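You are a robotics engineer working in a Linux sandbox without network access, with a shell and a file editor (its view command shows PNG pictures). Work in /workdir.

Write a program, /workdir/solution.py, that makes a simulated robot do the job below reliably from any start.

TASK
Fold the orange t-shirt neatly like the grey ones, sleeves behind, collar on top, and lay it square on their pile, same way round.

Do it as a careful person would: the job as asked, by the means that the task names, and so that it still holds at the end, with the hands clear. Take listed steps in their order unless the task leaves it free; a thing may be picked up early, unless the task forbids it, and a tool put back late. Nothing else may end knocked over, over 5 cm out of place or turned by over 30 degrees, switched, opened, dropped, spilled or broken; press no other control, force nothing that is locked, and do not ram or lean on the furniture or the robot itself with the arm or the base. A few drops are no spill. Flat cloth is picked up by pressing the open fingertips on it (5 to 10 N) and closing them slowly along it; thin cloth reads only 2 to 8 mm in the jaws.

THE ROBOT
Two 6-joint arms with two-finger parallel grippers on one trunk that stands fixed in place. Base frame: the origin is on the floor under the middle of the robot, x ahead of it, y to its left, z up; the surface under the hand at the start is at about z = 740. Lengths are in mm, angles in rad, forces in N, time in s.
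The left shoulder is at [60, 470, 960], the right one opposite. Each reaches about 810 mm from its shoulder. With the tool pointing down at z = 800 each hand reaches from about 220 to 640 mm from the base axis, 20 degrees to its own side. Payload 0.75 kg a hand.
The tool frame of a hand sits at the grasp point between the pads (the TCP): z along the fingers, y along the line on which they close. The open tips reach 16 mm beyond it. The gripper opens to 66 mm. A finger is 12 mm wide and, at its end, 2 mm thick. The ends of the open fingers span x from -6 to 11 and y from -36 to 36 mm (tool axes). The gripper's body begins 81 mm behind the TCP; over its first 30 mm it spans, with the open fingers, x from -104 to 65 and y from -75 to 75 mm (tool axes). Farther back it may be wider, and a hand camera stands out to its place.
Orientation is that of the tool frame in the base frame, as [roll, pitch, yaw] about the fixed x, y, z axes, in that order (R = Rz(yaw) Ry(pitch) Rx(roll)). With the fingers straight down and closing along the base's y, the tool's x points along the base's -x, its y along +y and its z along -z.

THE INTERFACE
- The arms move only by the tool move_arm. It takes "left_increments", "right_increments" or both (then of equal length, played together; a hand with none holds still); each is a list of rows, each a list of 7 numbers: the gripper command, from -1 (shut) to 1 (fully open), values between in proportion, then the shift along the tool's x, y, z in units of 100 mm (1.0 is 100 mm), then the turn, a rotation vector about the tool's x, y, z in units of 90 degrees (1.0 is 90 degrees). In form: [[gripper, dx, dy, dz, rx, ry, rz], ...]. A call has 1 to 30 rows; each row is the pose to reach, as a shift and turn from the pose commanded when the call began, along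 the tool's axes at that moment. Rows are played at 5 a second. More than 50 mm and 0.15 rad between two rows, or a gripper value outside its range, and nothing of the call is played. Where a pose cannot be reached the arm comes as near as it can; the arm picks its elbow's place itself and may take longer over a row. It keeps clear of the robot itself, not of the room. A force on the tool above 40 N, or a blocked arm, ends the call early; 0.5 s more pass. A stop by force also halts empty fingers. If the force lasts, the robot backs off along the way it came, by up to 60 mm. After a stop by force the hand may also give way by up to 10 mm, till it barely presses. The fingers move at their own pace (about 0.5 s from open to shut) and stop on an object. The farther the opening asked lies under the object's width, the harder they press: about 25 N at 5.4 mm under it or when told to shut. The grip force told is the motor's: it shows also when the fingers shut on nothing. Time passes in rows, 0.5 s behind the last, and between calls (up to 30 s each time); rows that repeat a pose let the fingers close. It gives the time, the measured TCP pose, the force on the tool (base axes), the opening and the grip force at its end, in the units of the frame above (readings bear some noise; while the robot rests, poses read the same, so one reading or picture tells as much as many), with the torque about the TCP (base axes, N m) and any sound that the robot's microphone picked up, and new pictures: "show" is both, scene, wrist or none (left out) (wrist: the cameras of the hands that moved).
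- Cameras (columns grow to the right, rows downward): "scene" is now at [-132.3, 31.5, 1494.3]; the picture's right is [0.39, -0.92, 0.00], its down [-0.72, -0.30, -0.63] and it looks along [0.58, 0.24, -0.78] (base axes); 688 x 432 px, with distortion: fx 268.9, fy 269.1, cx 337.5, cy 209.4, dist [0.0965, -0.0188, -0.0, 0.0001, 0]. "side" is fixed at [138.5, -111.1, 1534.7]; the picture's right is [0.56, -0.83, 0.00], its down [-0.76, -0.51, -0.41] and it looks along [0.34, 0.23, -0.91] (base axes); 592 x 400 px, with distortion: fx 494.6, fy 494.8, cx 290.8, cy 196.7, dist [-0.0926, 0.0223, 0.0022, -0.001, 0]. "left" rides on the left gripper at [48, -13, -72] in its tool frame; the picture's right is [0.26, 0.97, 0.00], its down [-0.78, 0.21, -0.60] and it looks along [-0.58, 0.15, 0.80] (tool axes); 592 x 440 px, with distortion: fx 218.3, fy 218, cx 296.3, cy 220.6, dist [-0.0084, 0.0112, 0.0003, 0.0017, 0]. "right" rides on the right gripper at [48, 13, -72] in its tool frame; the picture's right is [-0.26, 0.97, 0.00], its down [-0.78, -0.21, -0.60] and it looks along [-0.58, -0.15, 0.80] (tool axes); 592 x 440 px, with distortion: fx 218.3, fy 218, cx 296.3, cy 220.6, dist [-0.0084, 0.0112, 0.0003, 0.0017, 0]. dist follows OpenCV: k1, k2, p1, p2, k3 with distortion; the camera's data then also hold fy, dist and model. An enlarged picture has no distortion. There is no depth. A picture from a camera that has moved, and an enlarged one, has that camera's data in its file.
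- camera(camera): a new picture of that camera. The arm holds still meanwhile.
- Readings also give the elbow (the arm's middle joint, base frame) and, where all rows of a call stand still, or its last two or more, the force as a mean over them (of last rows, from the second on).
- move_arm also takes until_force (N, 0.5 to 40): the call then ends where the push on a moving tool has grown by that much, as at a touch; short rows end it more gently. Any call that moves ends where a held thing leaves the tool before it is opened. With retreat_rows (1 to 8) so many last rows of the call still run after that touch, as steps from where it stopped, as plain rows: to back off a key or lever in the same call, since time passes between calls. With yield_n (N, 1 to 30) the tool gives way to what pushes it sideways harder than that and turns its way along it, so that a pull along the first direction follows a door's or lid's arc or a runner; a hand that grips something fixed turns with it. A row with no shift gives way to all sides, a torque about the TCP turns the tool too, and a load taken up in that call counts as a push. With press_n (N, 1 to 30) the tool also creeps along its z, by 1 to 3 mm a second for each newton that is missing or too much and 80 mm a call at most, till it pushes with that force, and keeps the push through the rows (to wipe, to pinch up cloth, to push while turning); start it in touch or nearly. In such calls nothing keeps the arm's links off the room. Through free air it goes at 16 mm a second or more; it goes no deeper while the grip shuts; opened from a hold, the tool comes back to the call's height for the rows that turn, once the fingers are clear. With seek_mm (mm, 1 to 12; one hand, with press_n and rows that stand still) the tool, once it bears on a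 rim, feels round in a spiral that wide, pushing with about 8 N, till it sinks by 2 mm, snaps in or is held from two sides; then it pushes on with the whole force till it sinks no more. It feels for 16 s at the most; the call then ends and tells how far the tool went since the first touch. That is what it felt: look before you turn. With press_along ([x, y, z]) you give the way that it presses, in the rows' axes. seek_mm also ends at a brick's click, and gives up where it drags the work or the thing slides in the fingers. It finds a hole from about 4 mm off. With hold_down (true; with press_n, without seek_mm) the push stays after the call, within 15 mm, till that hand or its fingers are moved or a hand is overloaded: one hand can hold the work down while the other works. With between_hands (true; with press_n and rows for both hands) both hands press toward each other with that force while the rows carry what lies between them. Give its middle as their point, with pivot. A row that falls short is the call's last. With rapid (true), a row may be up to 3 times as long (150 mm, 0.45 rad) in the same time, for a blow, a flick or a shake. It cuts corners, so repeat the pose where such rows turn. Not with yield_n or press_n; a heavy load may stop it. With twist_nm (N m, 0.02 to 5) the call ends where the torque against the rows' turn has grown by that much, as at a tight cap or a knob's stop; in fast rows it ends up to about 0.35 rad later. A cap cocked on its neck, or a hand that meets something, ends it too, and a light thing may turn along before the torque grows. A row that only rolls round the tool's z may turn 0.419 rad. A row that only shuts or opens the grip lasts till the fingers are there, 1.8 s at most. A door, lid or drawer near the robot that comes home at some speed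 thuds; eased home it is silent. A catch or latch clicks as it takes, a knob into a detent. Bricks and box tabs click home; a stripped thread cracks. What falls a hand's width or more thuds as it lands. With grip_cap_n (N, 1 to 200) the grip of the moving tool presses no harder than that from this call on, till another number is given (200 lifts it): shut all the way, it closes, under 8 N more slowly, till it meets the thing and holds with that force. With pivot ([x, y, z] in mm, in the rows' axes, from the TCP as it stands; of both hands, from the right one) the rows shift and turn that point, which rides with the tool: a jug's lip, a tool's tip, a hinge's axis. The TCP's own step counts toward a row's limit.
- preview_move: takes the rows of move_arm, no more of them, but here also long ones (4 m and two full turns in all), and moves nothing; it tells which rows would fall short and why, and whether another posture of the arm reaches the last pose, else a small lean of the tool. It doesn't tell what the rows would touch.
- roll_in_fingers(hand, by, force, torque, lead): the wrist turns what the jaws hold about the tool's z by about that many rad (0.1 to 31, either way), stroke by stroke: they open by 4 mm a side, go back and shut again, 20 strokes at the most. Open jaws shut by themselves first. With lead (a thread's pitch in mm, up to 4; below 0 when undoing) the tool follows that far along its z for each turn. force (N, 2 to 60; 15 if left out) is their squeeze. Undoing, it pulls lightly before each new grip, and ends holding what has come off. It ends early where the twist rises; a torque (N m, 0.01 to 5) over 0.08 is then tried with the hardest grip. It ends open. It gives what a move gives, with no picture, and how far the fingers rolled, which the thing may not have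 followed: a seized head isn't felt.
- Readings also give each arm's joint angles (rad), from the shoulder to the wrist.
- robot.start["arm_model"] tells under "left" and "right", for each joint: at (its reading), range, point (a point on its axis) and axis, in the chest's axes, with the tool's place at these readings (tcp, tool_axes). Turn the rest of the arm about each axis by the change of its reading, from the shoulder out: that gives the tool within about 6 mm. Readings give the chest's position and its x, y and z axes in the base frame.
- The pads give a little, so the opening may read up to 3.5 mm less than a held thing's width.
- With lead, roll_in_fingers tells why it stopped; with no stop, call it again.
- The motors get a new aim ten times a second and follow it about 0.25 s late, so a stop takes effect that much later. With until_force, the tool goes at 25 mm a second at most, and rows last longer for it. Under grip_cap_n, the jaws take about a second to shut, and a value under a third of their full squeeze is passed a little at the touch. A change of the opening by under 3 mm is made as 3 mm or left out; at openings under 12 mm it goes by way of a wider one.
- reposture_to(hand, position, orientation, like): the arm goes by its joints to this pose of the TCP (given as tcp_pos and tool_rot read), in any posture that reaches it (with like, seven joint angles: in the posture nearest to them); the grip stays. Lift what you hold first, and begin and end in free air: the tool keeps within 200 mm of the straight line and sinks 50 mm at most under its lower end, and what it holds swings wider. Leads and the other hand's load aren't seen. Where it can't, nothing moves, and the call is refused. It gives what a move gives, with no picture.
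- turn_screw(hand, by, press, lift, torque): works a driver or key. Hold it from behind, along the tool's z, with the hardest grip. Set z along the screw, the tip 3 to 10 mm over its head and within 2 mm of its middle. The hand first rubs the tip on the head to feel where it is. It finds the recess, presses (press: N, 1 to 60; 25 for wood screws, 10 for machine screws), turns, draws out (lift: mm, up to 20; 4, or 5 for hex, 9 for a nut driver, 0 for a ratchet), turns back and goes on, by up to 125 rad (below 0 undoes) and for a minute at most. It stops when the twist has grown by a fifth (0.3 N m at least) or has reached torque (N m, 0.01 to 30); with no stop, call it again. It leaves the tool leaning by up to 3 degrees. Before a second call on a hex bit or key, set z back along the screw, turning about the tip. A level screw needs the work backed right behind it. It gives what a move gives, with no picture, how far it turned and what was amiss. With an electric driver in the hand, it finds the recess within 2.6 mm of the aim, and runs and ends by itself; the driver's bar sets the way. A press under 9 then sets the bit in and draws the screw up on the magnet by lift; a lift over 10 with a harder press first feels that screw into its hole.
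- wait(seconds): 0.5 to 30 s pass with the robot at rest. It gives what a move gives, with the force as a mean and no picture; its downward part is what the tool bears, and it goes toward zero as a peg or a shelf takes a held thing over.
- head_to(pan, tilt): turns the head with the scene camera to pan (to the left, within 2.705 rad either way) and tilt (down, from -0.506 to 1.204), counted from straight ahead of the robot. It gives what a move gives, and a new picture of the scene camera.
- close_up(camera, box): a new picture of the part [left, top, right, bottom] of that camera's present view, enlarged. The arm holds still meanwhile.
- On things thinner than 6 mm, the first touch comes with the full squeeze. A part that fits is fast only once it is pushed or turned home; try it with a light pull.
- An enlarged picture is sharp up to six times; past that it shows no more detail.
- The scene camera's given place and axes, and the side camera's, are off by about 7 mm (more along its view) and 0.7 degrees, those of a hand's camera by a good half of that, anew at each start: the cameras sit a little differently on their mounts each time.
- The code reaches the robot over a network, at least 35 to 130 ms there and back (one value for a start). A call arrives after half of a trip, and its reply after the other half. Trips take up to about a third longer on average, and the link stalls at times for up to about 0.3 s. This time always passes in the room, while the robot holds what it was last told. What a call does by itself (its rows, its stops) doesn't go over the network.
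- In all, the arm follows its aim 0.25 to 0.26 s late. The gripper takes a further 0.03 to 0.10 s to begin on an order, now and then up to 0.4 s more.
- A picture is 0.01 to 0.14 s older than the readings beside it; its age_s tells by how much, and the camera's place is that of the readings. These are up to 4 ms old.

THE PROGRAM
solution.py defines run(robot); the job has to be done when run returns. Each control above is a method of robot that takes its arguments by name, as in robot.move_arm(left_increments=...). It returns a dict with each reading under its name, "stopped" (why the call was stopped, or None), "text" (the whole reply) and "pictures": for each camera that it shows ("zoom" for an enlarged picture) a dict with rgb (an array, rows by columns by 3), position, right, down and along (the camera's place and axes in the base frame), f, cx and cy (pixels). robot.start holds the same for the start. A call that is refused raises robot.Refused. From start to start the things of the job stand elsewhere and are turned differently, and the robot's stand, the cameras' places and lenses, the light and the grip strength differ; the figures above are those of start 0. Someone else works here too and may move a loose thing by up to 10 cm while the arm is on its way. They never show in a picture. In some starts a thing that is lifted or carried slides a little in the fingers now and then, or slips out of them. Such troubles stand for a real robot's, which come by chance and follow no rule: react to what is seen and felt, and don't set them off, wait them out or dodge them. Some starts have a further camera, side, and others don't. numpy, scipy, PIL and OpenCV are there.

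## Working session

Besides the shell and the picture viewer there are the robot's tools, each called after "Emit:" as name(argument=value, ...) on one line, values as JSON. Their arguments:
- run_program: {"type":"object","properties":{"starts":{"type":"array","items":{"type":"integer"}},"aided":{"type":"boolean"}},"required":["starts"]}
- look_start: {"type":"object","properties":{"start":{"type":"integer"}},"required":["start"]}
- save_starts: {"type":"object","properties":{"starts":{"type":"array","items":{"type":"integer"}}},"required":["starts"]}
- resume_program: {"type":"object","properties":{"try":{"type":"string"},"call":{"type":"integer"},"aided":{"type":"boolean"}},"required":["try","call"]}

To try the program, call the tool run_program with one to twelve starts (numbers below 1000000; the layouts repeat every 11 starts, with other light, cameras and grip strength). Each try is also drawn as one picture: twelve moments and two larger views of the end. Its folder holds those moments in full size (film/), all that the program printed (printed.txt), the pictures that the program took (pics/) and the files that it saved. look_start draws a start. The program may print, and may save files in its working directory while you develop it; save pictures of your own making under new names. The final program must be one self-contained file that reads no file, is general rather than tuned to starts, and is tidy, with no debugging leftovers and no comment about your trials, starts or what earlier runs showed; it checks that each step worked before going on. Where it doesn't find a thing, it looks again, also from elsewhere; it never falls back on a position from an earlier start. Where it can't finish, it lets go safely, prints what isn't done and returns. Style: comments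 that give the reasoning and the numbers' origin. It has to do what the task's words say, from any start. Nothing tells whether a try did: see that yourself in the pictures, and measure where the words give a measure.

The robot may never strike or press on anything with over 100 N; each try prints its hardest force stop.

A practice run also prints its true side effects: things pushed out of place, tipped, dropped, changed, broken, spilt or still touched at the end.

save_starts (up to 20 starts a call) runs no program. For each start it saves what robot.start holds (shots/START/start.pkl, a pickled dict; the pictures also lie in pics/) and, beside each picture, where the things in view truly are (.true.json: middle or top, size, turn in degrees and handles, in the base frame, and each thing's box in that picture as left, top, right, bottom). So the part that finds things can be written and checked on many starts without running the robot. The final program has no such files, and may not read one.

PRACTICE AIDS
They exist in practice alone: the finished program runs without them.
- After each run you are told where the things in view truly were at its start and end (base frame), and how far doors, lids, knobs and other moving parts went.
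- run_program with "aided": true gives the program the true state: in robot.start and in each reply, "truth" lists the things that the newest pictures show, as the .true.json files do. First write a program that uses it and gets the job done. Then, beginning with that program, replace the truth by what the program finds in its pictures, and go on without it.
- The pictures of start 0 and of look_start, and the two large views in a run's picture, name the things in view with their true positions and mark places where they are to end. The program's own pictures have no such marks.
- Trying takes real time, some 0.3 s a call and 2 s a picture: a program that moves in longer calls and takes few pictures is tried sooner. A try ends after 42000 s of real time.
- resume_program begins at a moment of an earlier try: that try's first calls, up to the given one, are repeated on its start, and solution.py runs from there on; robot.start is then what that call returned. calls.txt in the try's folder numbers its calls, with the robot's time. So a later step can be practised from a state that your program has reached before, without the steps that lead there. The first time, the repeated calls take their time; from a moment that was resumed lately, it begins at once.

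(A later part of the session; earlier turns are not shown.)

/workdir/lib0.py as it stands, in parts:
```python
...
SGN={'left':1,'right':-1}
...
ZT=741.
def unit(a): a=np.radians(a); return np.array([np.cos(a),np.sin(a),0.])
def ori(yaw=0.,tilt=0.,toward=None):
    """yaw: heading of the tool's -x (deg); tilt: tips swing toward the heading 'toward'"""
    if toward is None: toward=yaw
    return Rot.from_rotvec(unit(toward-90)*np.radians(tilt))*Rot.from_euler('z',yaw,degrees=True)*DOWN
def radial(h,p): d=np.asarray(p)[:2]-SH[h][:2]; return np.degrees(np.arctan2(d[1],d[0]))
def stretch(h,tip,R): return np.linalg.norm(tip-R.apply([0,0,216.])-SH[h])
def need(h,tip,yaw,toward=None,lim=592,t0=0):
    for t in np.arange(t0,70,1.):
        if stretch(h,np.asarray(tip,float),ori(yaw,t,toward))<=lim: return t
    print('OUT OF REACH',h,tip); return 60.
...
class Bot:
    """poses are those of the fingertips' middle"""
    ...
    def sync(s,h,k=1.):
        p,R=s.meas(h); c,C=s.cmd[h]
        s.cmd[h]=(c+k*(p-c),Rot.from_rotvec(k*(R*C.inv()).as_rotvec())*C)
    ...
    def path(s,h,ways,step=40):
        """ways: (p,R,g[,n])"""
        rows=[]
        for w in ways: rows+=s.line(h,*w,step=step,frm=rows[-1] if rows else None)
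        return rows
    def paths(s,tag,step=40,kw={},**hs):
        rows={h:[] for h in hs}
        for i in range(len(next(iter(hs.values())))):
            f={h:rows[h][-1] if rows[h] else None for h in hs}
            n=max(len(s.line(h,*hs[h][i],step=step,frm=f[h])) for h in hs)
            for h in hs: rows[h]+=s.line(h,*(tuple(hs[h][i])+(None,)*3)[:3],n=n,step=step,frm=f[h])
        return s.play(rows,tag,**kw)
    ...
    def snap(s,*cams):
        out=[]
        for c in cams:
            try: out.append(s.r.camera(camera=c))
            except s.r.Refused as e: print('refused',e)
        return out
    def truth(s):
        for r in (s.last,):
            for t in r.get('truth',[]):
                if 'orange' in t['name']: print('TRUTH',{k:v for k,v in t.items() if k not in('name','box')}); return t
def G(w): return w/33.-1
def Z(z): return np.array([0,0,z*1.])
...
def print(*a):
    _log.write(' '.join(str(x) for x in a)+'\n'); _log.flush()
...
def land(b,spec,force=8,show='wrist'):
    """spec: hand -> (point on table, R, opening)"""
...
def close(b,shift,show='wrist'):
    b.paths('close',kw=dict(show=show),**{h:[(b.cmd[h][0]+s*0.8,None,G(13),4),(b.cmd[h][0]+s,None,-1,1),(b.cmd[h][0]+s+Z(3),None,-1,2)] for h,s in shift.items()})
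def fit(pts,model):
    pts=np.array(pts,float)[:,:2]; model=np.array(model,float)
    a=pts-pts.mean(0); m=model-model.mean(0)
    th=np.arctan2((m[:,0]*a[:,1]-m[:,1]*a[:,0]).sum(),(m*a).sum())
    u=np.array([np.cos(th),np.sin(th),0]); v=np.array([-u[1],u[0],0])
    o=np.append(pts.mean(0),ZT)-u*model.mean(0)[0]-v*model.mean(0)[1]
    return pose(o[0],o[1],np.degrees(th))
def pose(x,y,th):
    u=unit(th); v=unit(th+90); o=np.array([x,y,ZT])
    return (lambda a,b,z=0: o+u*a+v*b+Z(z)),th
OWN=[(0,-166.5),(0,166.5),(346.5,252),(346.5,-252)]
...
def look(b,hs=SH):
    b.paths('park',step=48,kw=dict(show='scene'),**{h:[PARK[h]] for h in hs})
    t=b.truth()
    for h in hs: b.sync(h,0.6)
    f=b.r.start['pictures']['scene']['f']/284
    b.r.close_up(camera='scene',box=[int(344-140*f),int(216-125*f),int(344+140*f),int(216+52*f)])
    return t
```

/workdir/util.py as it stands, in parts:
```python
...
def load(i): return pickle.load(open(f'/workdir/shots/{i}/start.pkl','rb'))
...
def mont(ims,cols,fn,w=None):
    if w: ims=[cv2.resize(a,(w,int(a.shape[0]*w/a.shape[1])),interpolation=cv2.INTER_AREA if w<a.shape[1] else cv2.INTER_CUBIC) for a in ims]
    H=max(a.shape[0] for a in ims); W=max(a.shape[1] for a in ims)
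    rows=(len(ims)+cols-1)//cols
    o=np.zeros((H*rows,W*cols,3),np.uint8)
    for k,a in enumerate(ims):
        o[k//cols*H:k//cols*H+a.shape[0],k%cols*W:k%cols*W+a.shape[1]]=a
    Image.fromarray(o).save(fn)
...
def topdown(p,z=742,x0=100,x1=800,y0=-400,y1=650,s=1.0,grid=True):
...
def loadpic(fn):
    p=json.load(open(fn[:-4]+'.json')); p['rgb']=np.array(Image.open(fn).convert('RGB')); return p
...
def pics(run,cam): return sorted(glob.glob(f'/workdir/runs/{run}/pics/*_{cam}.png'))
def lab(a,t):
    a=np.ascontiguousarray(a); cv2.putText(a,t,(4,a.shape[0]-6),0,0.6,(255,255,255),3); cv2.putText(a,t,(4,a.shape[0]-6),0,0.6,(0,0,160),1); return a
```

```bash
cd /workdir; python3 -c "
from util import *
s=load(10)
for h in ('left','right'): print(s['arm_model'][h])
"; python3 - <<'E'
import sys; sys.path.insert(0,'/workdir')
from util import *
ims=[]
for r in (10,21,32,43,4,9,1,2):
    p=loadpic(pics(f'005_start{r}','zoom')[-1]); ims.append(lab(topdown(p,z=748,x0=200,x1=740,y0=-170,y1=150,s=1.0),str(r)))
mont(ims,4,'tmp/a.png')
E
```

```text
{'at': [0.72728, 0.20246, 0.0, 1.47061, -0.0007, 1.48388, 0.72344], 'range': [[-3.05433, 3.05433], [-1.81514, 1.22173], [0.0, 0.0], [0.03491, 3.10669], [-3.05433, 3.05433], [-1.8326, 2.19911], [-3.05433, 3.05433]], 'point': [[60.0, 470.0, -48.0], [60.0, 470.0, 0.0], [60.0, 470.0, 0.0], [148.6, 391.1, 281.9], [297.3, 258.9, 261.5], [371.6, 192.7, 251.3], [370.4, 193.9, 146.5]], 'axis': [[0.0, 0.0, -1.0], [0.6648, 0.747, 0.0], [0.0, 0.0, 0.0], [0.6648, 0.747, 0.0], [-0.7431, 0.6613, 0.1021], [0.6649, 0.747, 0.0007], [0.011, -0.0107, 0.9999]], 'slides': [False, False, False, False, False, False, False], 'tcp': [369.4, 194.9, 51.5], 'tool_axes': [[-0.9999, 0.0031, 0.0103], [0.0032, 0.9999, 0.0107], [-0.0102, 0.0107, -0.9999]]}
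{'at': [0.75782, 0.31713, 0.0, 1.38754, -0.00017, 1.45491, 0.75206], 'range': [[-3.05433, 3.05433], [-1.81514, 1.22173], [0.0, 0.0], [0.03491, 3.10669], [-3.05433, 3.05433], [-1.8326, 2.19911], [-3.05433, 3.05433]], 'point': [[60.0, -470.0, -48.1], [60.0, -470.0, 0.0], [60.0, -470.0, 0.0], [169.0, -366.8, 266.5], [313.0, -230.6, 239.8], [385.0, -162.4, 226.4], [383.6, -163.7, 121.7]], 'axis': [[0.0, 0.0, 1.0], [-0.6874, 0.7263, 0.0], [0.0, 0.0, 0.0], [-0.6874, 0.7263, 0.0], [0.7198, 0.6812, -0.1335], [-0.6874, 0.7263, -0.0002], [-0.0129, -0.0125, -0.9998]], 'slides': [False, False, False, False, False, False, False], 'tcp': [382.5, -164.9, 26.7], 'tool_axes': [[-0.9999, -0.005, 0.0122], [-0.0051, 0.9999, -0.0124], [-0.0121, -0.0125, -0.9998]]}
```

View /workdir/tmp/a.png

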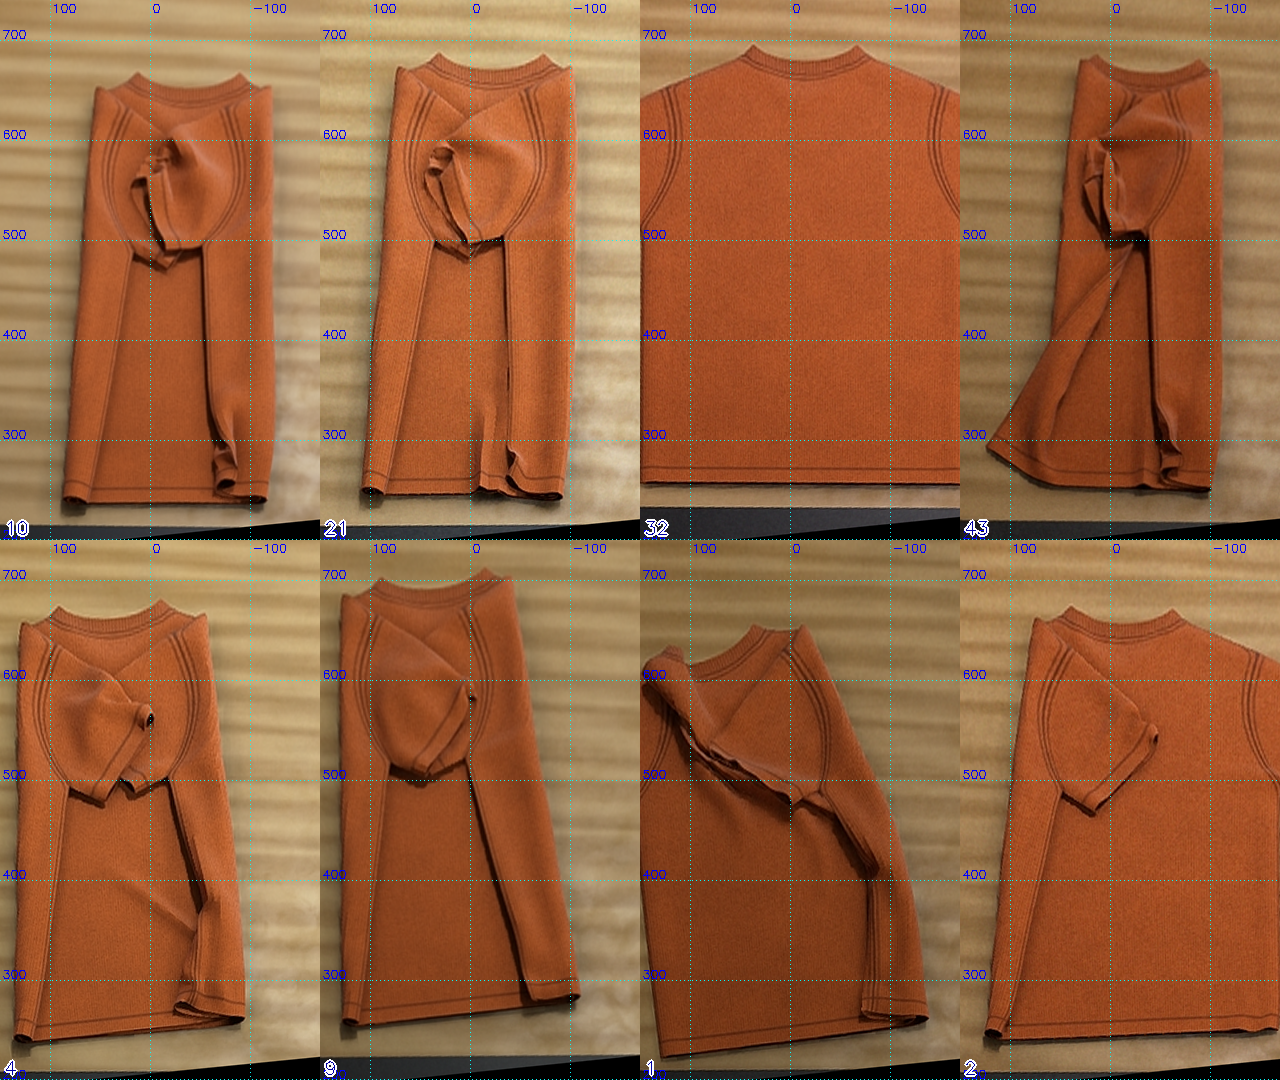

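```bash
cd /workdir; cat > exp.py <<'E'
def slide(b,W,th,W2,th2):
    spec={}; end={}
    for h,s in SGN.items():
        P=W(330,s*120); Q=W2(330,s*120); yaw=radial(h,P)
        t=max(need(h,P,yaw),need(h,Q,yaw+th2-th))
        spec[h]=(P,ori(yaw,t),66); end[h]=(Q-P,ori(yaw+th2-th,t))
    land(b,spec,force=6,show=None)
    b.paths('slide',step=12,**{h:[(b.cmd[h][0]+d*(1+4/max(4,np.linalg.norm(d))),R,None)] for h,(d,R) in end.items()})
    b.paths('up',**{h:[(b.cmd[h][0]+Z(25),None,None,2),(b.cmd[h][0]+Z(90)-unit(radial(h,b.cmd[h][0]))*40,None,None)] for h in end})
def pinch(b,spec,force=8):
    """spec: hand -> (inner finger's point, outward unit, R, opening)"""
    todo=dict(spec)
    for k in range(2):
        land(b,{h:(P+out*(w/2+1),R,w) for h,(P,out,R,w) in todo.items()},force=force+3*k,show=None if k else 'wrist')
        close(b,{h:-out*(w/2-2) for h,(P,out,R,w) in todo.items()},show='none')
        todo={h:(P-out*6,out,R,w+6) for h,(P,out,R,w) in todo.items() if b.last[h+'_width']<0.4}
        if not todo: return True
        print('MISSED',list(todo))
        if k==0: b.paths('reopen',**{h:[(b.cmd[h][0]+Z(30),None,-1,2),(None,None,G(40),2)] for h in todo})
    return False
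def side(b,W,th,W2,s,V):
    hb='left' if s>0 else 'right'; ha='right' if s>0 else 'left'
    E=91
    mA=np.array([0,166.5])+V['dA']*np.array([.72,-.69]); mB=np.array([344,256])+V['dB']*np.array([-.33,-.94])
    M={ha:mA,hb:mB}; yaw={ha:th+s*50,hb:th-s*19}
    out={ha:unit(yaw[ha]+s*90),hb:unit(yaw[hb]+s*90)}
    spec={}
    for h in M:
        w=(V['dA'] if h==ha else V['dB'])+14
        P=W(M[h][0],s*M[h][1])
        t=need(h,P+out[h]*(w/2+1),yaw[h]); print(h,'tilt',t)
        spec[h]=(P,out[h],ori(yaw[h],t),w)
    pinch(b,spec)
    yaw={h:yaw[h]-th for h in M}
    def o(h,p,t0=0):
        tw=radial(h,p) if h==hb else s*80
        return ori(yaw[h],need(h,p,yaw[h],tw,t0=t0),tw)
    tA=need(ha,W2(mA[0],s*mA[1]),yaw[ha],s*80)
    b.paths('lift',**{h:[(W(M[h][0],s*M[h][1],14),None,None,2)] for h in M})
    for h in M: b.sync(h,0.5)
    b.paths('drag',step=18,**{h:[(W2(M[h][0],s*M[h][1],14),o(h,W2(M[h][0],s*M[h][1],14)),None)] for h in M})
    N=12; ways={h:[] for h in M}; zend={ha:V['zA'],hb:V['zB']}; over={ha:V['over'],hb:0}; sweep={ha:V['swA'],hb:V['swB']}
    tB=need(hb,W2(mB[0],s*(2*E+6-mB[1]-V['swB']),V['zB']),yaw[hb],radial(hb,W2(mB[0],s*(2*E+6-mB[1]))))
    print('tB',tB)
    for k in range(1,N+1):
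        a=np.pi*k/N
        for h in M:
            v0=M[h][1]; v1=2*E+6-v0-over[h]; L=(v0-v1)/2
            p=W2(M[h][0],s*(v0+(v1-v0)*(1-np.cos(a))/2),14+(zend[h]-14)*k/N+V['H']*L*np.sin(a))
            ways[h].append((p,o(h,p,tA+(V['tA']-tA)*k/N if h==ha else tB*min(1,k/(N-2))),None))
    b.paths('arc',step=35,kw=dict(show='wrist'),**ways)
    ways={}
    for h in M:
        p,R=b.cmd[h]; e=p+unit(-s*90)*sweep[h]+Z(1); ax=R.apply([0,0,-1.])
        ways[h]=[(p+Z(1),R,G(22),2),(e,R,None,2),(e+Z(30)+ax*20,R,None,2),(e+Z(90)+ax*70,R,None)]
    b.paths('rel',**ways)
def quad(t):
    """outline's corners: near right, near left, far left, far right"""
    c=np.array(t['corners'],float); c[:,2]=ZT
    c=c[np.argsort(c[:,0])]; n=c[:2][np.argsort(c[:2,1])]; f=c[2:][np.argsort(-c[2:,1])]
    q=np.vstack([n,f]); a=(q[0]+q[1])/2; d=(q[2]+q[3])/2-a
    return q,pose(a[0],a[1],np.degrees(np.arctan2(d[1],d[0]))),np.linalg.norm(d)
def halfB(b,t,V):
    q,(W,th),L=quad(t); print('strip',q[:,:2].ravel(),L,th)
    dp=28; w=46; spec={}; M={}
    for h,s in SGN.items():
        M[h]=(dp,s*66); yaw=th-s*90
        spec[h]=(W(*M[h]),unit(th+180),ori(yaw,22),w)
    pinch(b,spec)
    b.paths('lift',**{h:[(W(*M[h],16),None,None,2)] for h in M})
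    for h in M: b.sync(h,0.5)
    o=W(0,0); W2,_=pose(240,o[1],th)
    b.paths('drag',step=18,**{h:[(W2(*M[h],16),None,None)] for h in M})
    N=16; ways={h:[] for h in M}; u1=L+V['uB']-dp
    for k in range(1,N+1):
        a=np.pi*k/N
        for h,s in SGN.items():
            p=W2(dp+(u1-dp)*(1-np.cos(a))/2,M[h][1],16+(V['zH']-16)*k/N+V['HH']*(u1-dp)/2*np.sin(a))
            e=W2(u1+20,M[h][1],V['zH']); yaw=th-s*90
            Re=ori(yaw,need(h,e,yaw,radial(h,e)),radial(h,e)); R0=spec[h][2]
            R=Rot.from_rotvec((Re*R0.inv()).as_rotvec()*min(1,k/(N-4)))*R0
            ways[h].append((p,R,None))
    b.paths('arc1',step=40,**{h:v[:9] for h,v in ways.items()}); b.snap('side')
    b.paths('arc2',step=40,kw=dict(show='wrist'),**{h:v[9:] for h,v in ways.items()})
    ways={}
    for h in M:
        p,R=b.cmd[h]; e=p+unit(th)*20+Z(1); ax=R.apply([0,0,-1.])
        ways[h]=[(p+Z(1),R,G(22),2),(e,R,None,2),(e+Z(30)+ax*20,R,None,2),(e+Z(90)+ax*70,R,None)]
    b.paths('rel',**ways)
def halfA(b,t,V):
    q,(W,th),L=quad(t); print('strip',q[:,:2].ravel(),L,th)
    w=50; spec={}; M={}; yaws={}
    for h,s in SGN.items():
        c=q[2] if s>0 else q[3]; yaw=th-s*V['yA']; out=unit(yaw+s*90); P=c-unit(th+s*42)*36
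        M[h]=((P-W(0,0))@unit(th),(P-W(0,0))@unit(th+90)); yaws[h]=yaw
        tl=need(h,P+out*(w/2+1),yaw); print(h,'tilt',tl)
        spec[h]=(P,out,ori(yaw,tl),w)
    pinch(b,spec)
    b.paths('lift',**{h:[(W(*M[h],22),None,None,2)] for h in M})
    for h in M: b.sync(h,0.5)
    N=16; ways={h:[] for h in M}
    for k in range(1,N+1):
        a=np.pi*k/N
        for h,s in SGN.items():
            u0=M[h][0]; u1=L-u0+V['uA']
            p=W(u0+(u1-u0)*(1-np.cos(a))/2,M[h][1],22+(V['zH']-22)*k/N+V['HH']*(u0-u1)/2*np.sin(a))
            Re=ori(yaws[h],35,th-s*40); R0=spec[h][2]
            R=Rot.from_rotvec((Re*R0.inv()).as_rotvec()*k/N)*R0
            ways[h].append((p,R,None))
    b.paths('arc1',step=40,**{h:v[:9] for h,v in ways.items()}); b.snap('side')
    b.paths('arc2',step=40,kw=dict(show='wrist'),**{h:v[9:] for h,v in ways.items()})
    ways={}
    for h,s in SGN.items():
        p,R=b.cmd[h]; ax=R.apply([0,0,-1.]); e=p+Z(2)+unit(th+s*120)*10
        ways[h]=[(p+Z(1),R,G(22),2),(e,R,None,2),(e+Z(40)+ax*20,R,None,2),(e+Z(110)+ax*40,R,None)]
    b.paths('rel',**ways)
def zoom(b):
    f=b.r.start['pictures']['scene']['f']/284
    b.r.close_up(camera='scene',box=[int(344-200*f),int(216-140*f),int(344+100*f),int(216+50*f)])
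def carry(b,t,pile,V):
    q,(W,th),L=quad(t); print('packet',q[:,:2].ravel(),L,th)
    h='left'; dp=V['dC']; w=V['wC']
    if V['plan']=='B': P=W(dp,0); inw=th
    else: P=W(L-dp,0); inw=th+180
    yaw=th-90; out=unit(inw+180)
    R=ori(yaw,V['tC'],inw)
    for k in range(50):
        R=Rot.from_rotvec(unit(yaw-90)*np.radians(k))*ori(yaw,V['tC'],inw)
        if stretch(h,P+out*w/2,R)<592: break
    print('side tilt',k)
    pinch(b,{h:(P,out,R,w)})
    p0=b.cmd[h][0]; top=300
    ways=[(P+Z(20),None,None,2)]+[(P+unit(inw)*(L-40)*(1-np.cos(a))*V['lean']+Z(20+(L-30)*np.sin(a)),None,None) for a in np.radians([20,40,60,80])]
    b.paths('raise',step=35,left=ways); b.sync(h,0.5); zoom(b)
    pc=np.array(pile['centre']); pth=pile['yaw']+90; zp=pile['foot_top_z'][1]-ZT
    Wp,_=pose(pc[0],pc[1],pth)
    # final yaw: the packet's fold end toward the robot, collar side up
    y1=pth+90
    a=b.cmd[h][0]; e=Wp(115+50,0,top)
    n=26; R0=b.cmd[h][1]; T0=R0*ori(yaw).inv(); rows=[]
    for k in range(1,n+1):
        f=k/n; z=a[2]+(e[2]-a[2])*min(1,f*4); g=max(0,(f-0.1)/0.9)
        p=a+(e-a)*g; p[2]=z
        rows.append((p,Rot.from_rotvec(T0.as_rotvec()*max(0,1-1.2*f))*ori(yaw+(y1-yaw)*f),None))
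    b.paths('turn',left=rows); b.sync(h,0.5); zoom(b)
    end=Wp(-114+dp-4,0,zp+V['zC'])
    Re=ori(y1,V['tE'],pth)
    b.paths('down1',step=25,left=[(Wp(115+50,0,zp+L-35),None,None),(Wp(60,0,zp+150),None,None)]); zoom(b)
    b.paths('down2',step=25,left=[(Wp(-40,0,zp+55),Re,None),(end,Re,None,4),(None,None,None,1)]); zoom(b); b.snap('left')
    p=b.cmd[h][0]
    b.paths('rel',left=[(p+Z(1),None,G(30),3),(p+Z(40),None,None,3),(p+Z(130)+unit(0)*20,None,None)])
    b.paths('park',left=[([330,600,1000],ori(0),1)]); zoom(b)
D=dict(dA=30,dB=27,H=0.8,zA=14,zB=18,swA=8,swB=15,tA=40,over=12,uB=8,zH=32,HH=0.75,yA=35,uA=0,dC=32,wC=60,tC=8,lean=0.8,zC=14,tE=0)
VARS={284.1:dict(plan='B'),291.2:dict(plan='A'),292.5:dict(plan='B',tC=20,dC=40,wC=66,tE=10),276.4:dict(plan='A',yA=45,dC=40,wC=66),
      293.1:dict(plan='B',HH=0.55,uB=0,dC=25,tC=0,over=20),282.5:dict(plan='A',HH=0.55,dC=25,tC=0,over=5),
      258.0:dict(plan='B',zH=24,uB=-10,tA=20),311.3:dict(plan='A',zH=22,tA=20),345.6:dict(plan='B',dA=36,H=0.6),273.0:dict(plan='A',dA=36,H=0.6),
      277.0:dict(plan='B',zA=24,zB=26),268.9:dict(plan='A',zA=24,zB=26)}
def run(robot):
    b=Bot(robot)
    V=dict(D,**VARS[robot.start['pictures']['scene']['f']]); print(V)
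    W,th=fit(b.truth()['own_corners'],OWN)
    pile=max((t for t in robot.start['truth'] if 'grey' in t['name']),key=lambda t:t['centre'][2])
    robot.head_to(pan=0.1,tilt=0.95)
    X=278
    o=W(0,0); first=-1 if o[1]>0 else 1
    slide(b,W,th,*pose(X,o[1],0))
    t=look(b)
    for s in (first,-first):
        ix=[1,2] if s>0 else [0,3]
        W,th=fit([t['own_corners'][i] for i in ix],[OWN[i] for i in ix])
        side(b,W,th,pose(X,s*max(45,s*W(0,0)[1]+10),0)[0],s,V)
        t=look(b)
    (halfA if V['plan']=='A' else halfB)(b,t,V)
    t=look(b)
    carry(b,t,pile,V)
E
cat lib0.py exp.py > solution.py; python3 -c "import ast;ast.parse(open('solution.py').read())"
```

```text
(no output)
```

Emit:
run_program(starts=[10,21,32,43,54,65,76,4,9,1,2,0], aided=true)

```text
start 10: the program ran to its end; ended at 119 s after 70 calls; force stops 1, the hardest at 49 N; side effects: none; picture: runs/007_start10/film.png
truly, at the start (base frame, mm): orange t-shirt middle [440.0, -12.0, 742.0], its own corners (two of the hem, then the upper outer ends) [[205.0, -174.0, 742.0], [212.0, 159.0, 742.0], [560.0, 238.0, 743.0], [550.0, -267.0, 743.0]], the middle of its top edge [643.0, -16.0, 742.0], 100% lying open; folded grey t-shirt middle [335.0, 375.0, 771.0], turned -89.0 degrees; folded grey t-shirt middle [345.0, 379.0, 750.0], turned -91.0 degrees
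truly, at the end (base frame, mm): orange t-shirt middle [567.0, 36.0, 752.0], its own corners (two of the hem, then the upper outer ends) [[679.0, 11.0, 743.0], [673.0, 84.0, 745.0], [586.0, -8.0, 751.0], [569.0, 87.0, 751.0]], the middle of its top edge [670.0, 27.0, 742.0], 26% lying open; folded grey t-shirt middle [335.0, 375.0, 771.0], turned -89.0 degrees; folded grey t-shirt middle [345.0, 379.0, 750.0], turned -91.0 degrees

start 21: the program ran to its end; ended at 123 s after 70 calls; force stops 0; side effects: none; picture: runs/007_start21/film.png
truly, at the start (base frame, mm): orange t-shirt middle [440.0, -12.0, 742.0], its own corners (two of the hem, then the upper outer ends) [[205.0, -174.0, 742.0], [212.0, 159.0, 742.0], [560.0, 238.0, 743.0], [550.0, -267.0, 743.0]], the middle of its top edge [643.0, -16.0, 742.0], 100% lying open; folded grey t-shirt middle [335.0, 375.0, 771.0], turned -89.0 degrees; folded grey t-shirt middle [345.0, 379.0, 750.0], turned -91.0 degrees
truly, at the end (base frame, mm): orange t-shirt middle [362.0, 369.0, 798.0], its own corners (two of the hem, then the upper outer ends) [[442.0, 409.0, 790.0], [417.0, 343.0, 783.0], [447.0, 353.0, 792.0], [427.0, 365.0, 798.0]], the middle of its top edge [463.0, 317.0, 792.0], 26% lying open; folded grey t-shirt middle [335.0, 375.0, 771.0], turned -89.0 degrees; folded grey t-shirt middle [345.0, 379.0, 750.0], turned -91.0 degrees

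start 32: the program ran to its end; ended at 110 s after 72 calls; force stops 0; side effects: none; picture: runs/007_start32/film.png
truly, at the start (base frame, mm): orange t-shirt middle [440.0, -12.0, 742.0], its own corners (two of the hem, then the upper outer ends) [[205.0, -174.0, 742.0], [212.0, 159.0, 742.0], [560.0, 238.0, 743.0], [550.0, -267.0, 743.0]], the middle of its top edge [643.0, -16.0, 742.0], 100% lying open; folded grey t-shirt middle [335.0, 375.0, 771.0], turned -89.0 degrees; folded grey t-shirt middle [345.0, 379.0, 750.0], turned -91.0 degrees
truly, at the end (base frame, mm): orange t-shirt middle [561.0, 68.0, 755.0], its own corners (two of the hem, then the upper outer ends) [[661.0, 73.0, 744.0], [658.0, 92.0, 745.0], [583.0, 40.0, 754.0], [564.0, 119.0, 751.0]], the middle of its top edge [669.0, 81.0, 742.0], 23% lying open; folded grey t-shirt middle [335.0, 375.0, 771.0], turned -89.0 degrees; folded grey t-shirt middle [345.0, 379.0, 750.0], turned -91.0 degrees

start 43: the program ran to its end; ended at 133 s after 70 calls; force stops 0; side effects: none; picture: runs/007_start43/film.png
truly, at the start (base frame, mm): orange t-shirt middle [440.0, -12.0, 742.0], its own corners (two of the hem, then the upper outer ends) [[206.0, -174.0, 742.0], [212.0, 159.0, 742.0], [560.0, 238.0, 743.0], [550.0, -266.0, 743.0]], the middle of its top edge [643.0, -16.0, 742.0], 100% lying open; folded grey t-shirt middle [335.0, 375.0, 771.0], turned -89.0 degrees; folded grey t-shirt middle [345.0, 379.0, 750.0], turned -91.0 degrees
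truly, at the end (base frame, mm): orange t-shirt middle [371.0, 371.0, 801.0], its own corners (two of the hem, then the upper outer ends) [[431.0, 384.0, 797.0], [454.0, 347.0, 780.0], [460.0, 367.0, 779.0], [433.0, 333.0, 786.0]], the middle of its top edge [463.0, 332.0, 772.0], 22% lying open; folded grey t-shirt middle [335.0, 375.0, 771.0], turned -89.0 degrees; folded grey t-shirt middle [345.0, 379.0, 750.0], turned -91.0 degrees

start 54: the program ran to its end; ended at 100 s after 64 calls; force stops 1, the hardest at 53 N; side effects: none; picture: runs/007_start54/film.png
truly, at the start (base frame, mm): orange t-shirt middle [440.0, -12.0, 742.0], its own corners (two of the hem, then the upper outer ends) [[205.0, -174.0, 742.0], [212.0, 159.0, 742.0], [560.0, 238.0, 743.0], [550.0, -267.0, 743.0]], the middle of its top edge [643.0, -16.0, 742.0], 100% lying open; folded grey t-shirt middle [335.0, 375.0, 771.0], turned -89.0 degrees; folded grey t-shirt middle [345.0, 379.0, 750.0], turned -91.0 degrees
truly, at the end (base frame, mm): orange t-shirt middle [550.0, 20.0, 753.0], its own corners (two of the hem, then the upper outer ends) [[650.0, 5.0, 744.0], [647.0, 44.0, 745.0], [574.0, -22.0, 752.0], [560.0, 70.0, 751.0]], the middle of its top edge [661.0, 12.0, 742.0], 26% lying open; folded grey t-shirt middle [335.0, 375.0, 771.0], turned -89.0 degrees; folded grey t-shirt middle [345.0, 379.0, 750.0], turned -91.0 degrees

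start 65: the program ran to its end; ended at 146 s after 79 calls; force stops 0; side effects: none; picture: runs/007_start65/film.png
truly, at the start (base frame, mm): orange t-shirt middle [440.0, -12.0, 742.0], its own corners (two of the hem, then the upper outer ends) [[206.0, -174.0, 742.0], [212.0, 159.0, 742.0], [560.0, 238.0, 743.0], [550.0, -266.0, 743.0]], the middle of its top edge [643.0, -16.0, 742.0], 100% lying open; folded grey t-shirt middle [335.0, 375.0, 771.0], turned -89.0 degrees; folded grey t-shirt middle [345.0, 379.0, 750.0], turned -91.0 degrees
truly, at the end (base frame, mm): orange t-shirt middle [339.0, 356.0, 803.0], its own corners (two of the hem, then the upper outer ends) [[468.0, 403.0, 770.0], [419.0, 323.0, 788.0], [346.0, 362.0, 814.0], [352.0, 327.0, 798.0]], the middle of its top edge [414.0, 287.0, 783.0], 23% lying open; folded grey t-shirt middle [335.0, 375.0, 771.0], turned -89.0 degrees; folded grey t-shirt middle [345.0, 379.0, 750.0], turned -91.0 degrees

start 76: the program ran to its end; ended at 112 s after 68 calls; force stops 1, the hardest at 48 N; side effects: none; picture: runs/007_start76/film.png
truly, at the start (base frame, mm): orange t-shirt middle [440.0, -12.0, 742.0], its own corners (two of the hem, then the upper outer ends) [[205.0, -174.0, 742.0], [212.0, 159.0, 742.0], [560.0, 238.0, 743.0], [550.0, -267.0, 743.0]], the middle of its top edge [643.0, -16.0, 742.0], 100% lying open; folded grey t-shirt middle [335.0, 375.0, 771.0], turned -89.0 degrees; folded grey t-shirt middle [345.0, 379.0, 750.0], turned -91.0 degrees
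truly, at the end (base frame, mm): orange t-shirt middle [555.0, 26.0, 753.0], its own corners (two of the hem, then the upper outer ends) [[637.0, -7.0, 745.0], [647.0, 46.0, 747.0], [579.0, -23.0, 754.0], [588.0, 67.0, 751.0]], the middle of its top edge [666.0, -5.0, 742.0], 27% lying open; folded grey t-shirt middle [335.0, 375.0, 771.0], turned -89.0 degrees; folded grey t-shirt middle [345.0, 379.0, 750.0], turned -91.0 degrees

start 4: the program ran to its end; ended at 116 s after 76 calls; force stops 1, the hardest at 44 N; side effects: none; picture: runs/007_start4/film.png
truly, at the start (base frame, mm): orange t-shirt middle [418.0, 38.0, 742.0], its own corners (two of the hem, then the upper outer ends) [[190.0, -133.0, 742.0], [183.0, 200.0, 742.0], [528.0, 293.0, 743.0], [538.0, -212.0, 743.0]], the middle of its top edge [621.0, 42.0, 742.0], 100% lying open; folded grey t-shirt middle [373.0, 429.0, 771.0], turned -87.0 degrees; folded grey t-shirt middle [384.0, 435.0, 750.0], turned -90.0 degrees
truly, at the end (base frame, mm): orange t-shirt middle [478.0, 62.0, 749.0], its own corners (two of the hem, then the upper outer ends) [[300.0, 21.0, 748.0], [285.0, 52.0, 760.0], [597.0, 30.0, 753.0], [553.0, 99.0, 761.0]], the middle of its top edge [662.0, 81.0, 742.0], 47% lying open; folded grey t-shirt middle [373.0, 429.0, 771.0], turned -87.0 degrees; folded grey t-shirt middle [384.0, 435.0, 750.0], turned -90.0 degrees

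start 9: the program ran to its end; ended at 95 s after 61 calls; force stops 0; side effects: none; picture: runs/007_start9/film.png
truly, at the start (base frame, mm): orange t-shirt middle [486.0, 80.0, 742.0], its own corners (two of the hem, then the upper outer ends) [[262.0, -96.0, 742.0], [248.0, 236.0, 742.0], [590.0, 337.0, 743.0], [612.0, -167.0, 743.0]], the middle of its top edge [689.0, 89.0, 742.0], 100% lying open; folded grey t-shirt middle [361.0, 460.0, 771.0], turned -86.0 degrees; folded grey t-shirt middle [374.0, 466.0, 750.0], turned -89.0 degrees
truly, at the end (base frame, mm): orange t-shirt middle [349.0, -52.0, 753.0], its own corners (two of the hem, then the upper outer ends) [[449.0, 8.0, 750.0], [403.0, 34.0, 746.0], [387.0, -67.0, 755.0], [335.0, -16.0, 748.0]], the middle of its top edge [435.0, 9.0, 742.0], 26% lying open

start 1: the program ran to its end; ended at 147 s after 85 calls; force stops 0; side effects: none; picture: runs/007_start1/film.png
truly, at the start (base frame, mm): orange t-shirt middle [436.0, 63.0, 742.0], its own corners (two of the hem, then the upper outer ends) [[223.0, -126.0, 742.0], [189.0, 205.0, 742.0], [525.0, 325.0, 743.0], [576.0, -177.0, 743.0]], the middle of its top edge [638.0, 83.0, 742.0], 100% lying open; folded grey t-shirt middle [364.0, 461.0, 771.0], turned -87.0 degrees; folded grey t-shirt middle [375.0, 467.0, 750.0], turned -90.0 degrees
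truly, at the end (base frame, mm): orange t-shirt middle [498.0, 49.0, 748.0], its own corners (two of the hem, then the upper outer ends) [[304.0, -1.0, 752.0], [292.0, 58.0, 764.0], [604.0, 21.0, 755.0], [573.0, 88.0, 754.0]], the middle of its top edge [689.0, 73.0, 742.0], 49% lying open; folded grey t-shirt middle [364.0, 461.0, 771.0], turned -87.0 degrees; folded grey t-shirt middle [375.0, 467.0, 750.0], turned -90.0 degrees

start 2: the program ran to its end; ended at 109 s after 61 calls; force stops 1, the hardest at 46 N; side effects: none; picture: runs/007_start2/film.png
truly, at the start (base frame, mm): orange t-shirt middle [445.0, -39.0, 742.0], its own corners (two of the hem, then the upper outer ends) [[223.0, -219.0, 742.0], [205.0, 114.0, 742.0], [546.0, 219.0, 743.0], [574.0, -285.0, 743.0]], the middle of its top edge [648.0, -28.0, 742.0], 100% lying open; folded grey t-shirt middle [362.0, 358.0, 771.0], turned -88.0 degrees; folded grey t-shirt middle [373.0, 363.0, 750.0], turned -90.0 degrees
truly, at the end (base frame, mm): orange t-shirt middle [571.0, 21.0, 753.0], its own corners (two of the hem, then the upper outer ends) [[663.0, -16.0, 747.0], [673.0, 42.0, 744.0], [598.0, -14.0, 752.0], [591.0, 66.0, 752.0]], the middle of its top edge [682.0, 29.0, 742.0], 25% lying open; folded grey t-shirt middle [362.0, 358.0, 771.0], turned -88.0 degrees; folded grey t-shirt middle [373.0, 363.0, 750.0], turned -90.0 degrees

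start 0: the program ran to its end; ended at 121 s after 70 calls; force stops 0; side effects: none; picture: runs/007_start0/film.png
truly, at the start (base frame, mm): orange t-shirt middle [443.0, 36.0, 742.0], its own corners (two of the hem, then the upper outer ends) [[205.0, -121.0, 742.0], [218.0, 211.0, 742.0], [568.0, 283.0, 743.0], [548.0, -221.0, 743.0]], the middle of its top edge [646.0, 28.0, 742.0], 100% lying open; folded grey t-shirt middle [369.0, 414.0, 771.0], turned -87.0 degrees; folded grey t-shirt middle [380.0, 419.0, 750.0], turned -90.0 degrees
truly, at the end (base frame, mm): orange t-shirt middle [427.0, 431.0, 785.0], its own corners (two of the hem, then the upper outer ends) [[544.0, 528.0, 760.0], [544.0, 487.0, 750.0], [573.0, 451.0, 763.0], [395.0, 409.0, 825.0]], the middle of its top edge [385.0, 357.0, 783.0], 34% lying open; folded grey t-shirt middle [369.0, 414.0, 771.0], turned -87.0 degrees; folded grey t-shirt middle [380.0, 419.0, 750.0], turned -90.0 degrees
```

```bash
cd /workdir; cat > m1.py <<'E'
import sys
from util import *
run,k=sys.argv[1],int(sys.argv[2]); box=[int(a) for a in sys.argv[3].split(',')]; z=float(sys.argv[4]) if len(sys.argv)>4 else 748
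cols=int(sys.argv[5]) if len(sys.argv)>5 else 6
ims=[]
import os
for d in sorted(glob.glob(f'runs/{run}_start*'),key=lambda d:int(d.split('start')[1])):
    r=d.split('/')[1]; L=pics(r,'zoom')
    try: p=loadpic(L[k])
    except IndexError: continue
    s=1500/cols/(box[3]-box[2])
    ims.append(lab(topdown(p,z=z,x0=box[0],x1=box[1],y0=box[2],y1=box[3],s=s),r.split('start')[1]))
mont(ims,cols,'tmp/a.png')
E
python3 m1.py 007 2 230,760,-170,170; cp tmp/a.png tmp/b.png; python3 m1.py 007 3 230,760,-170,170; grep -H -E "MISSED|st=|STRETCH|OUT OF" runs/007_*/log.txt | cut -c1-230
```

```text
runs/007_start0/log.txt:MISSED ['right']
runs/007_start0/log.txt:MISSED ['right']
runs/007_start1/log.txt:MISSED ['right']
runs/007_start1/log.txt:MISSED ['right']
runs/007_start1/log.txt:MISSED ['right']
runs/007_start1/log.txt:STRETCH above left 692.7265857984308
runs/007_start1/log.txt:STRETCH press left 694.7091715629117
runs/007_start1/log.txt:STRETCH trim left 695.0636776970979
runs/007_start1/log.txt:STRETCH trim left 695.5169785392318
runs/007_start1/log.txt:STRETCH trim left 695.992973253947
runs/007_start1/log.txt:STRETCH close left 691.0196493975493
runs/007_start1/log.txt:MISSED ['left']
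runs/007_start1/log.txt:STRETCH reopen left 669.1894520766974
runs/007_start1/log.txt:STRETCH above left 690.0281041383494
runs/007_start1/log.txt:STRETCH press left 692.0097127359342
runs/007_start1/log.txt:STRETCH trim left 692.4444962180777
runs/007_start1/log.txt:STRETCH trim left 692.9020985424598
runs/007_start1/log.txt:STRETCH trim left 693.3824745307471
runs/007_start1/log.txt:STRETCH close left 687.8830095635195
runs/007_start1/log.txt:MISSED ['left']
runs/007_start1/log.txt:STRETCH raise left 665.7778260712084
runs/007_start1/log.txt:down2    t=143.7 rt=2348 l p=[652.5 280.2 872.6] e=[ 374.4 -176.3   76.6] er=[ -1.4 -10.6 -72. ] F=[5.7, -1.6, 1.3] w=0.0 ff=21.5 st=stopped in row 14 (left hand): the arm was blocked; the commanded pose is
runs/007_start10/log.txt:MISSED ['right']
runs/007_start10/log.txt:STRETCH close left 606.7341346022168
runs/007_start10/log.txt:STRETCH raise left 709.7853214191472
runs/007_start10/log.txt:STRETCH turn left 676.5290435414782
runs/007_start10/log.txt:down2    t=114.7 rt=2351 l p=[512.8  37.5 751.3] e=[ 263.8 -336.   -44.7] er=[  5.9 -21.2 -89.8] F=[-4.9, 5.0, 1.1] w=3.8 ff=28.3 st=stopped in row 16 (left hand): the force on the tool passed its limit at
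runs/007_start2/log.txt:STRETCH close left 608.0277717311333
runs/007_start2/log.txt:STRETCH raise left 700.3895915071064
runs/007_start2/log.txt:STRETCH turn left 675.3330797826795
runs/007_start2/log.txt:down2    t=99.4 rt=2035 l p=[516.6  24.4 748.3] e=[ 240.6 -330.6  -47.7] er=[  4.1 -24.4 -89.6] F=[-3.4, 4.3, 3.5] w=3.4 ff=33.1 st=stopped in row 16 (left hand): the force on the tool passed its limit at 4
runs/007_start21/log.txt:MISSED ['right']
runs/007_start32/log.txt:MISSED ['right', 'left']
runs/007_start32/log.txt:STRETCH close left 606.7688055699147
runs/007_start32/log.txt:STRETCH raise left 695.4780093489757
runs/007_start32/log.txt:STRETCH turn left 670.4295099128719
runs/007_start4/log.txt:MISSED ['left', 'right']
runs/007_start4/log.txt:arc2     t=80.8 rt=1460 l p=[552.9 108.4 754.5] e=[254.5   5.6  -8.5] er=[ 0.  -3.1  1.8] F=[-0.8, -0.2, 2.7] w=1.9 ff=28.7 st=stopped in row 7 (right hand): the force on the tool passed its limit at 44 N (
runs/007_start4/log.txt:arc2     t=80.8 rt=1460 r p=[595.3   5.  747.6] e=[311.2  12.8 -15.4] er=[ 13.4 -23.6  -2.2] F=[3.1, 1.6, 0.6] w=0.0 ff=23.0 st=stopped in row 7 (right hand): the force on the tool passed its limit at 44 N 
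runs/007_start4/log.txt:STRETCH above left 667.4666887896265
runs/007_start4/log.txt:STRETCH press left 669.5240780027739
runs/007_start4/log.txt:STRETCH trim left 669.7028983517322
runs/007_start4/log.txt:STRETCH trim left 669.9571092609498
runs/007_start4/log.txt:STRETCH trim left 670.4307667202845
runs/007_start4/log.txt:STRETCH close left 665.400308819049
runs/007_start4/log.txt:MISSED ['left']
runs/007_start4/log.txt:STRETCH reopen left 643.3509320739829
runs/007_start4/log.txt:STRETCH above left 664.7374805107887
runs/007_start4/log.txt:STRETCH press left 666.7942531365553
runs/007_start4/log.txt:STRETCH trim left 667.2454674539003
runs/007_start4/log.txt:STRETCH trim left 667.7203394083568
runs/007_start4/log.txt:STRETCH trim left 668.2188185627883
runs/007_start4/log.txt:STRETCH close left 662.6594030288652
runs/007_start4/log.txt:MISSED ['left']
runs/007_start4/log.txt:STRETCH raise left 640.2252354184764
runs/007_start43/log.txt:MISSED ['right']
runs/007_start54/log.txt:STRETCH close left 610.3322806976511
runs/007_start54/log.txt:STRETCH raise left 710.5620343738085
runs/007_start54/log.txt:STRETCH turn left 675.1493708602694
runs/007_start54/log.txt:down2    t=95.5 rt=1880 l p=[495.   29.5 752.5] e=[ 253.  -343.9  -43.5] er=[ -0.2 -22.8 -91. ] F=[-5.5, 6.0, 2.5] w=3.1 ff=33.2 st=stopped in row 16 (left hand): the force on the tool passed its limit at 
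runs/007_start65/log.txt:MISSED ['right', 'left']
runs/007_start65/log.txt:MISSED ['right']
runs/007_start65/log.txt:OUT OF REACH left [699.   24.3 741. ]
runs/007_start65/log.txt:STRETCH trim left 603.2531675235635
runs/007_start65/log.txt:STRETCH trim left 603.8877736510208
runs/007_start65/log.txt:STRETCH trim left 604.512925664266
runs/007_start65/log.txt:STRETCH close left 603.9862567708041
runs/007_start65/log.txt:MISSED ['left', 'right']
runs/007_start65/log.txt:STRETCH trim left 603.0995414147328
runs/007_start65/log.txt:STRETCH trim left 603.8527694125478
runs/007_start65/log.txt:STRETCH trim left 604.6315220030679
runs/007_start65/log.txt:STRETCH close left 604.064648429358
runs/007_start65/log.txt:MISSED ['left']
runs/007_start76/log.txt:MISSED ['right']
runs/007_start76/log.txt:STRETCH close left 606.2314443372992
runs/007_start76/log.txt:STRETCH raise left 704.2233775947412
runs/007_start76/log.txt:STRETCH turn left 672.9614244641709
runs/007_start76/log.txt:down2    t=103.1 rt=1941 l p=[498.2  42.5 749.9] e=[ 249.2 -331.   -46.1] er=[  5.3 -18.7 -89.9] F=[-7.2, 6.2, 3.1] w=3.2 ff=33.4 st=stopped in row 16 (left hand): the force on the tool passed its limit at
runs/007_start9/log.txt:STRETCH raise left 699.0712104813382
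runs/007_start9/log.txt:STRETCH turn left 663.6872906120615
```

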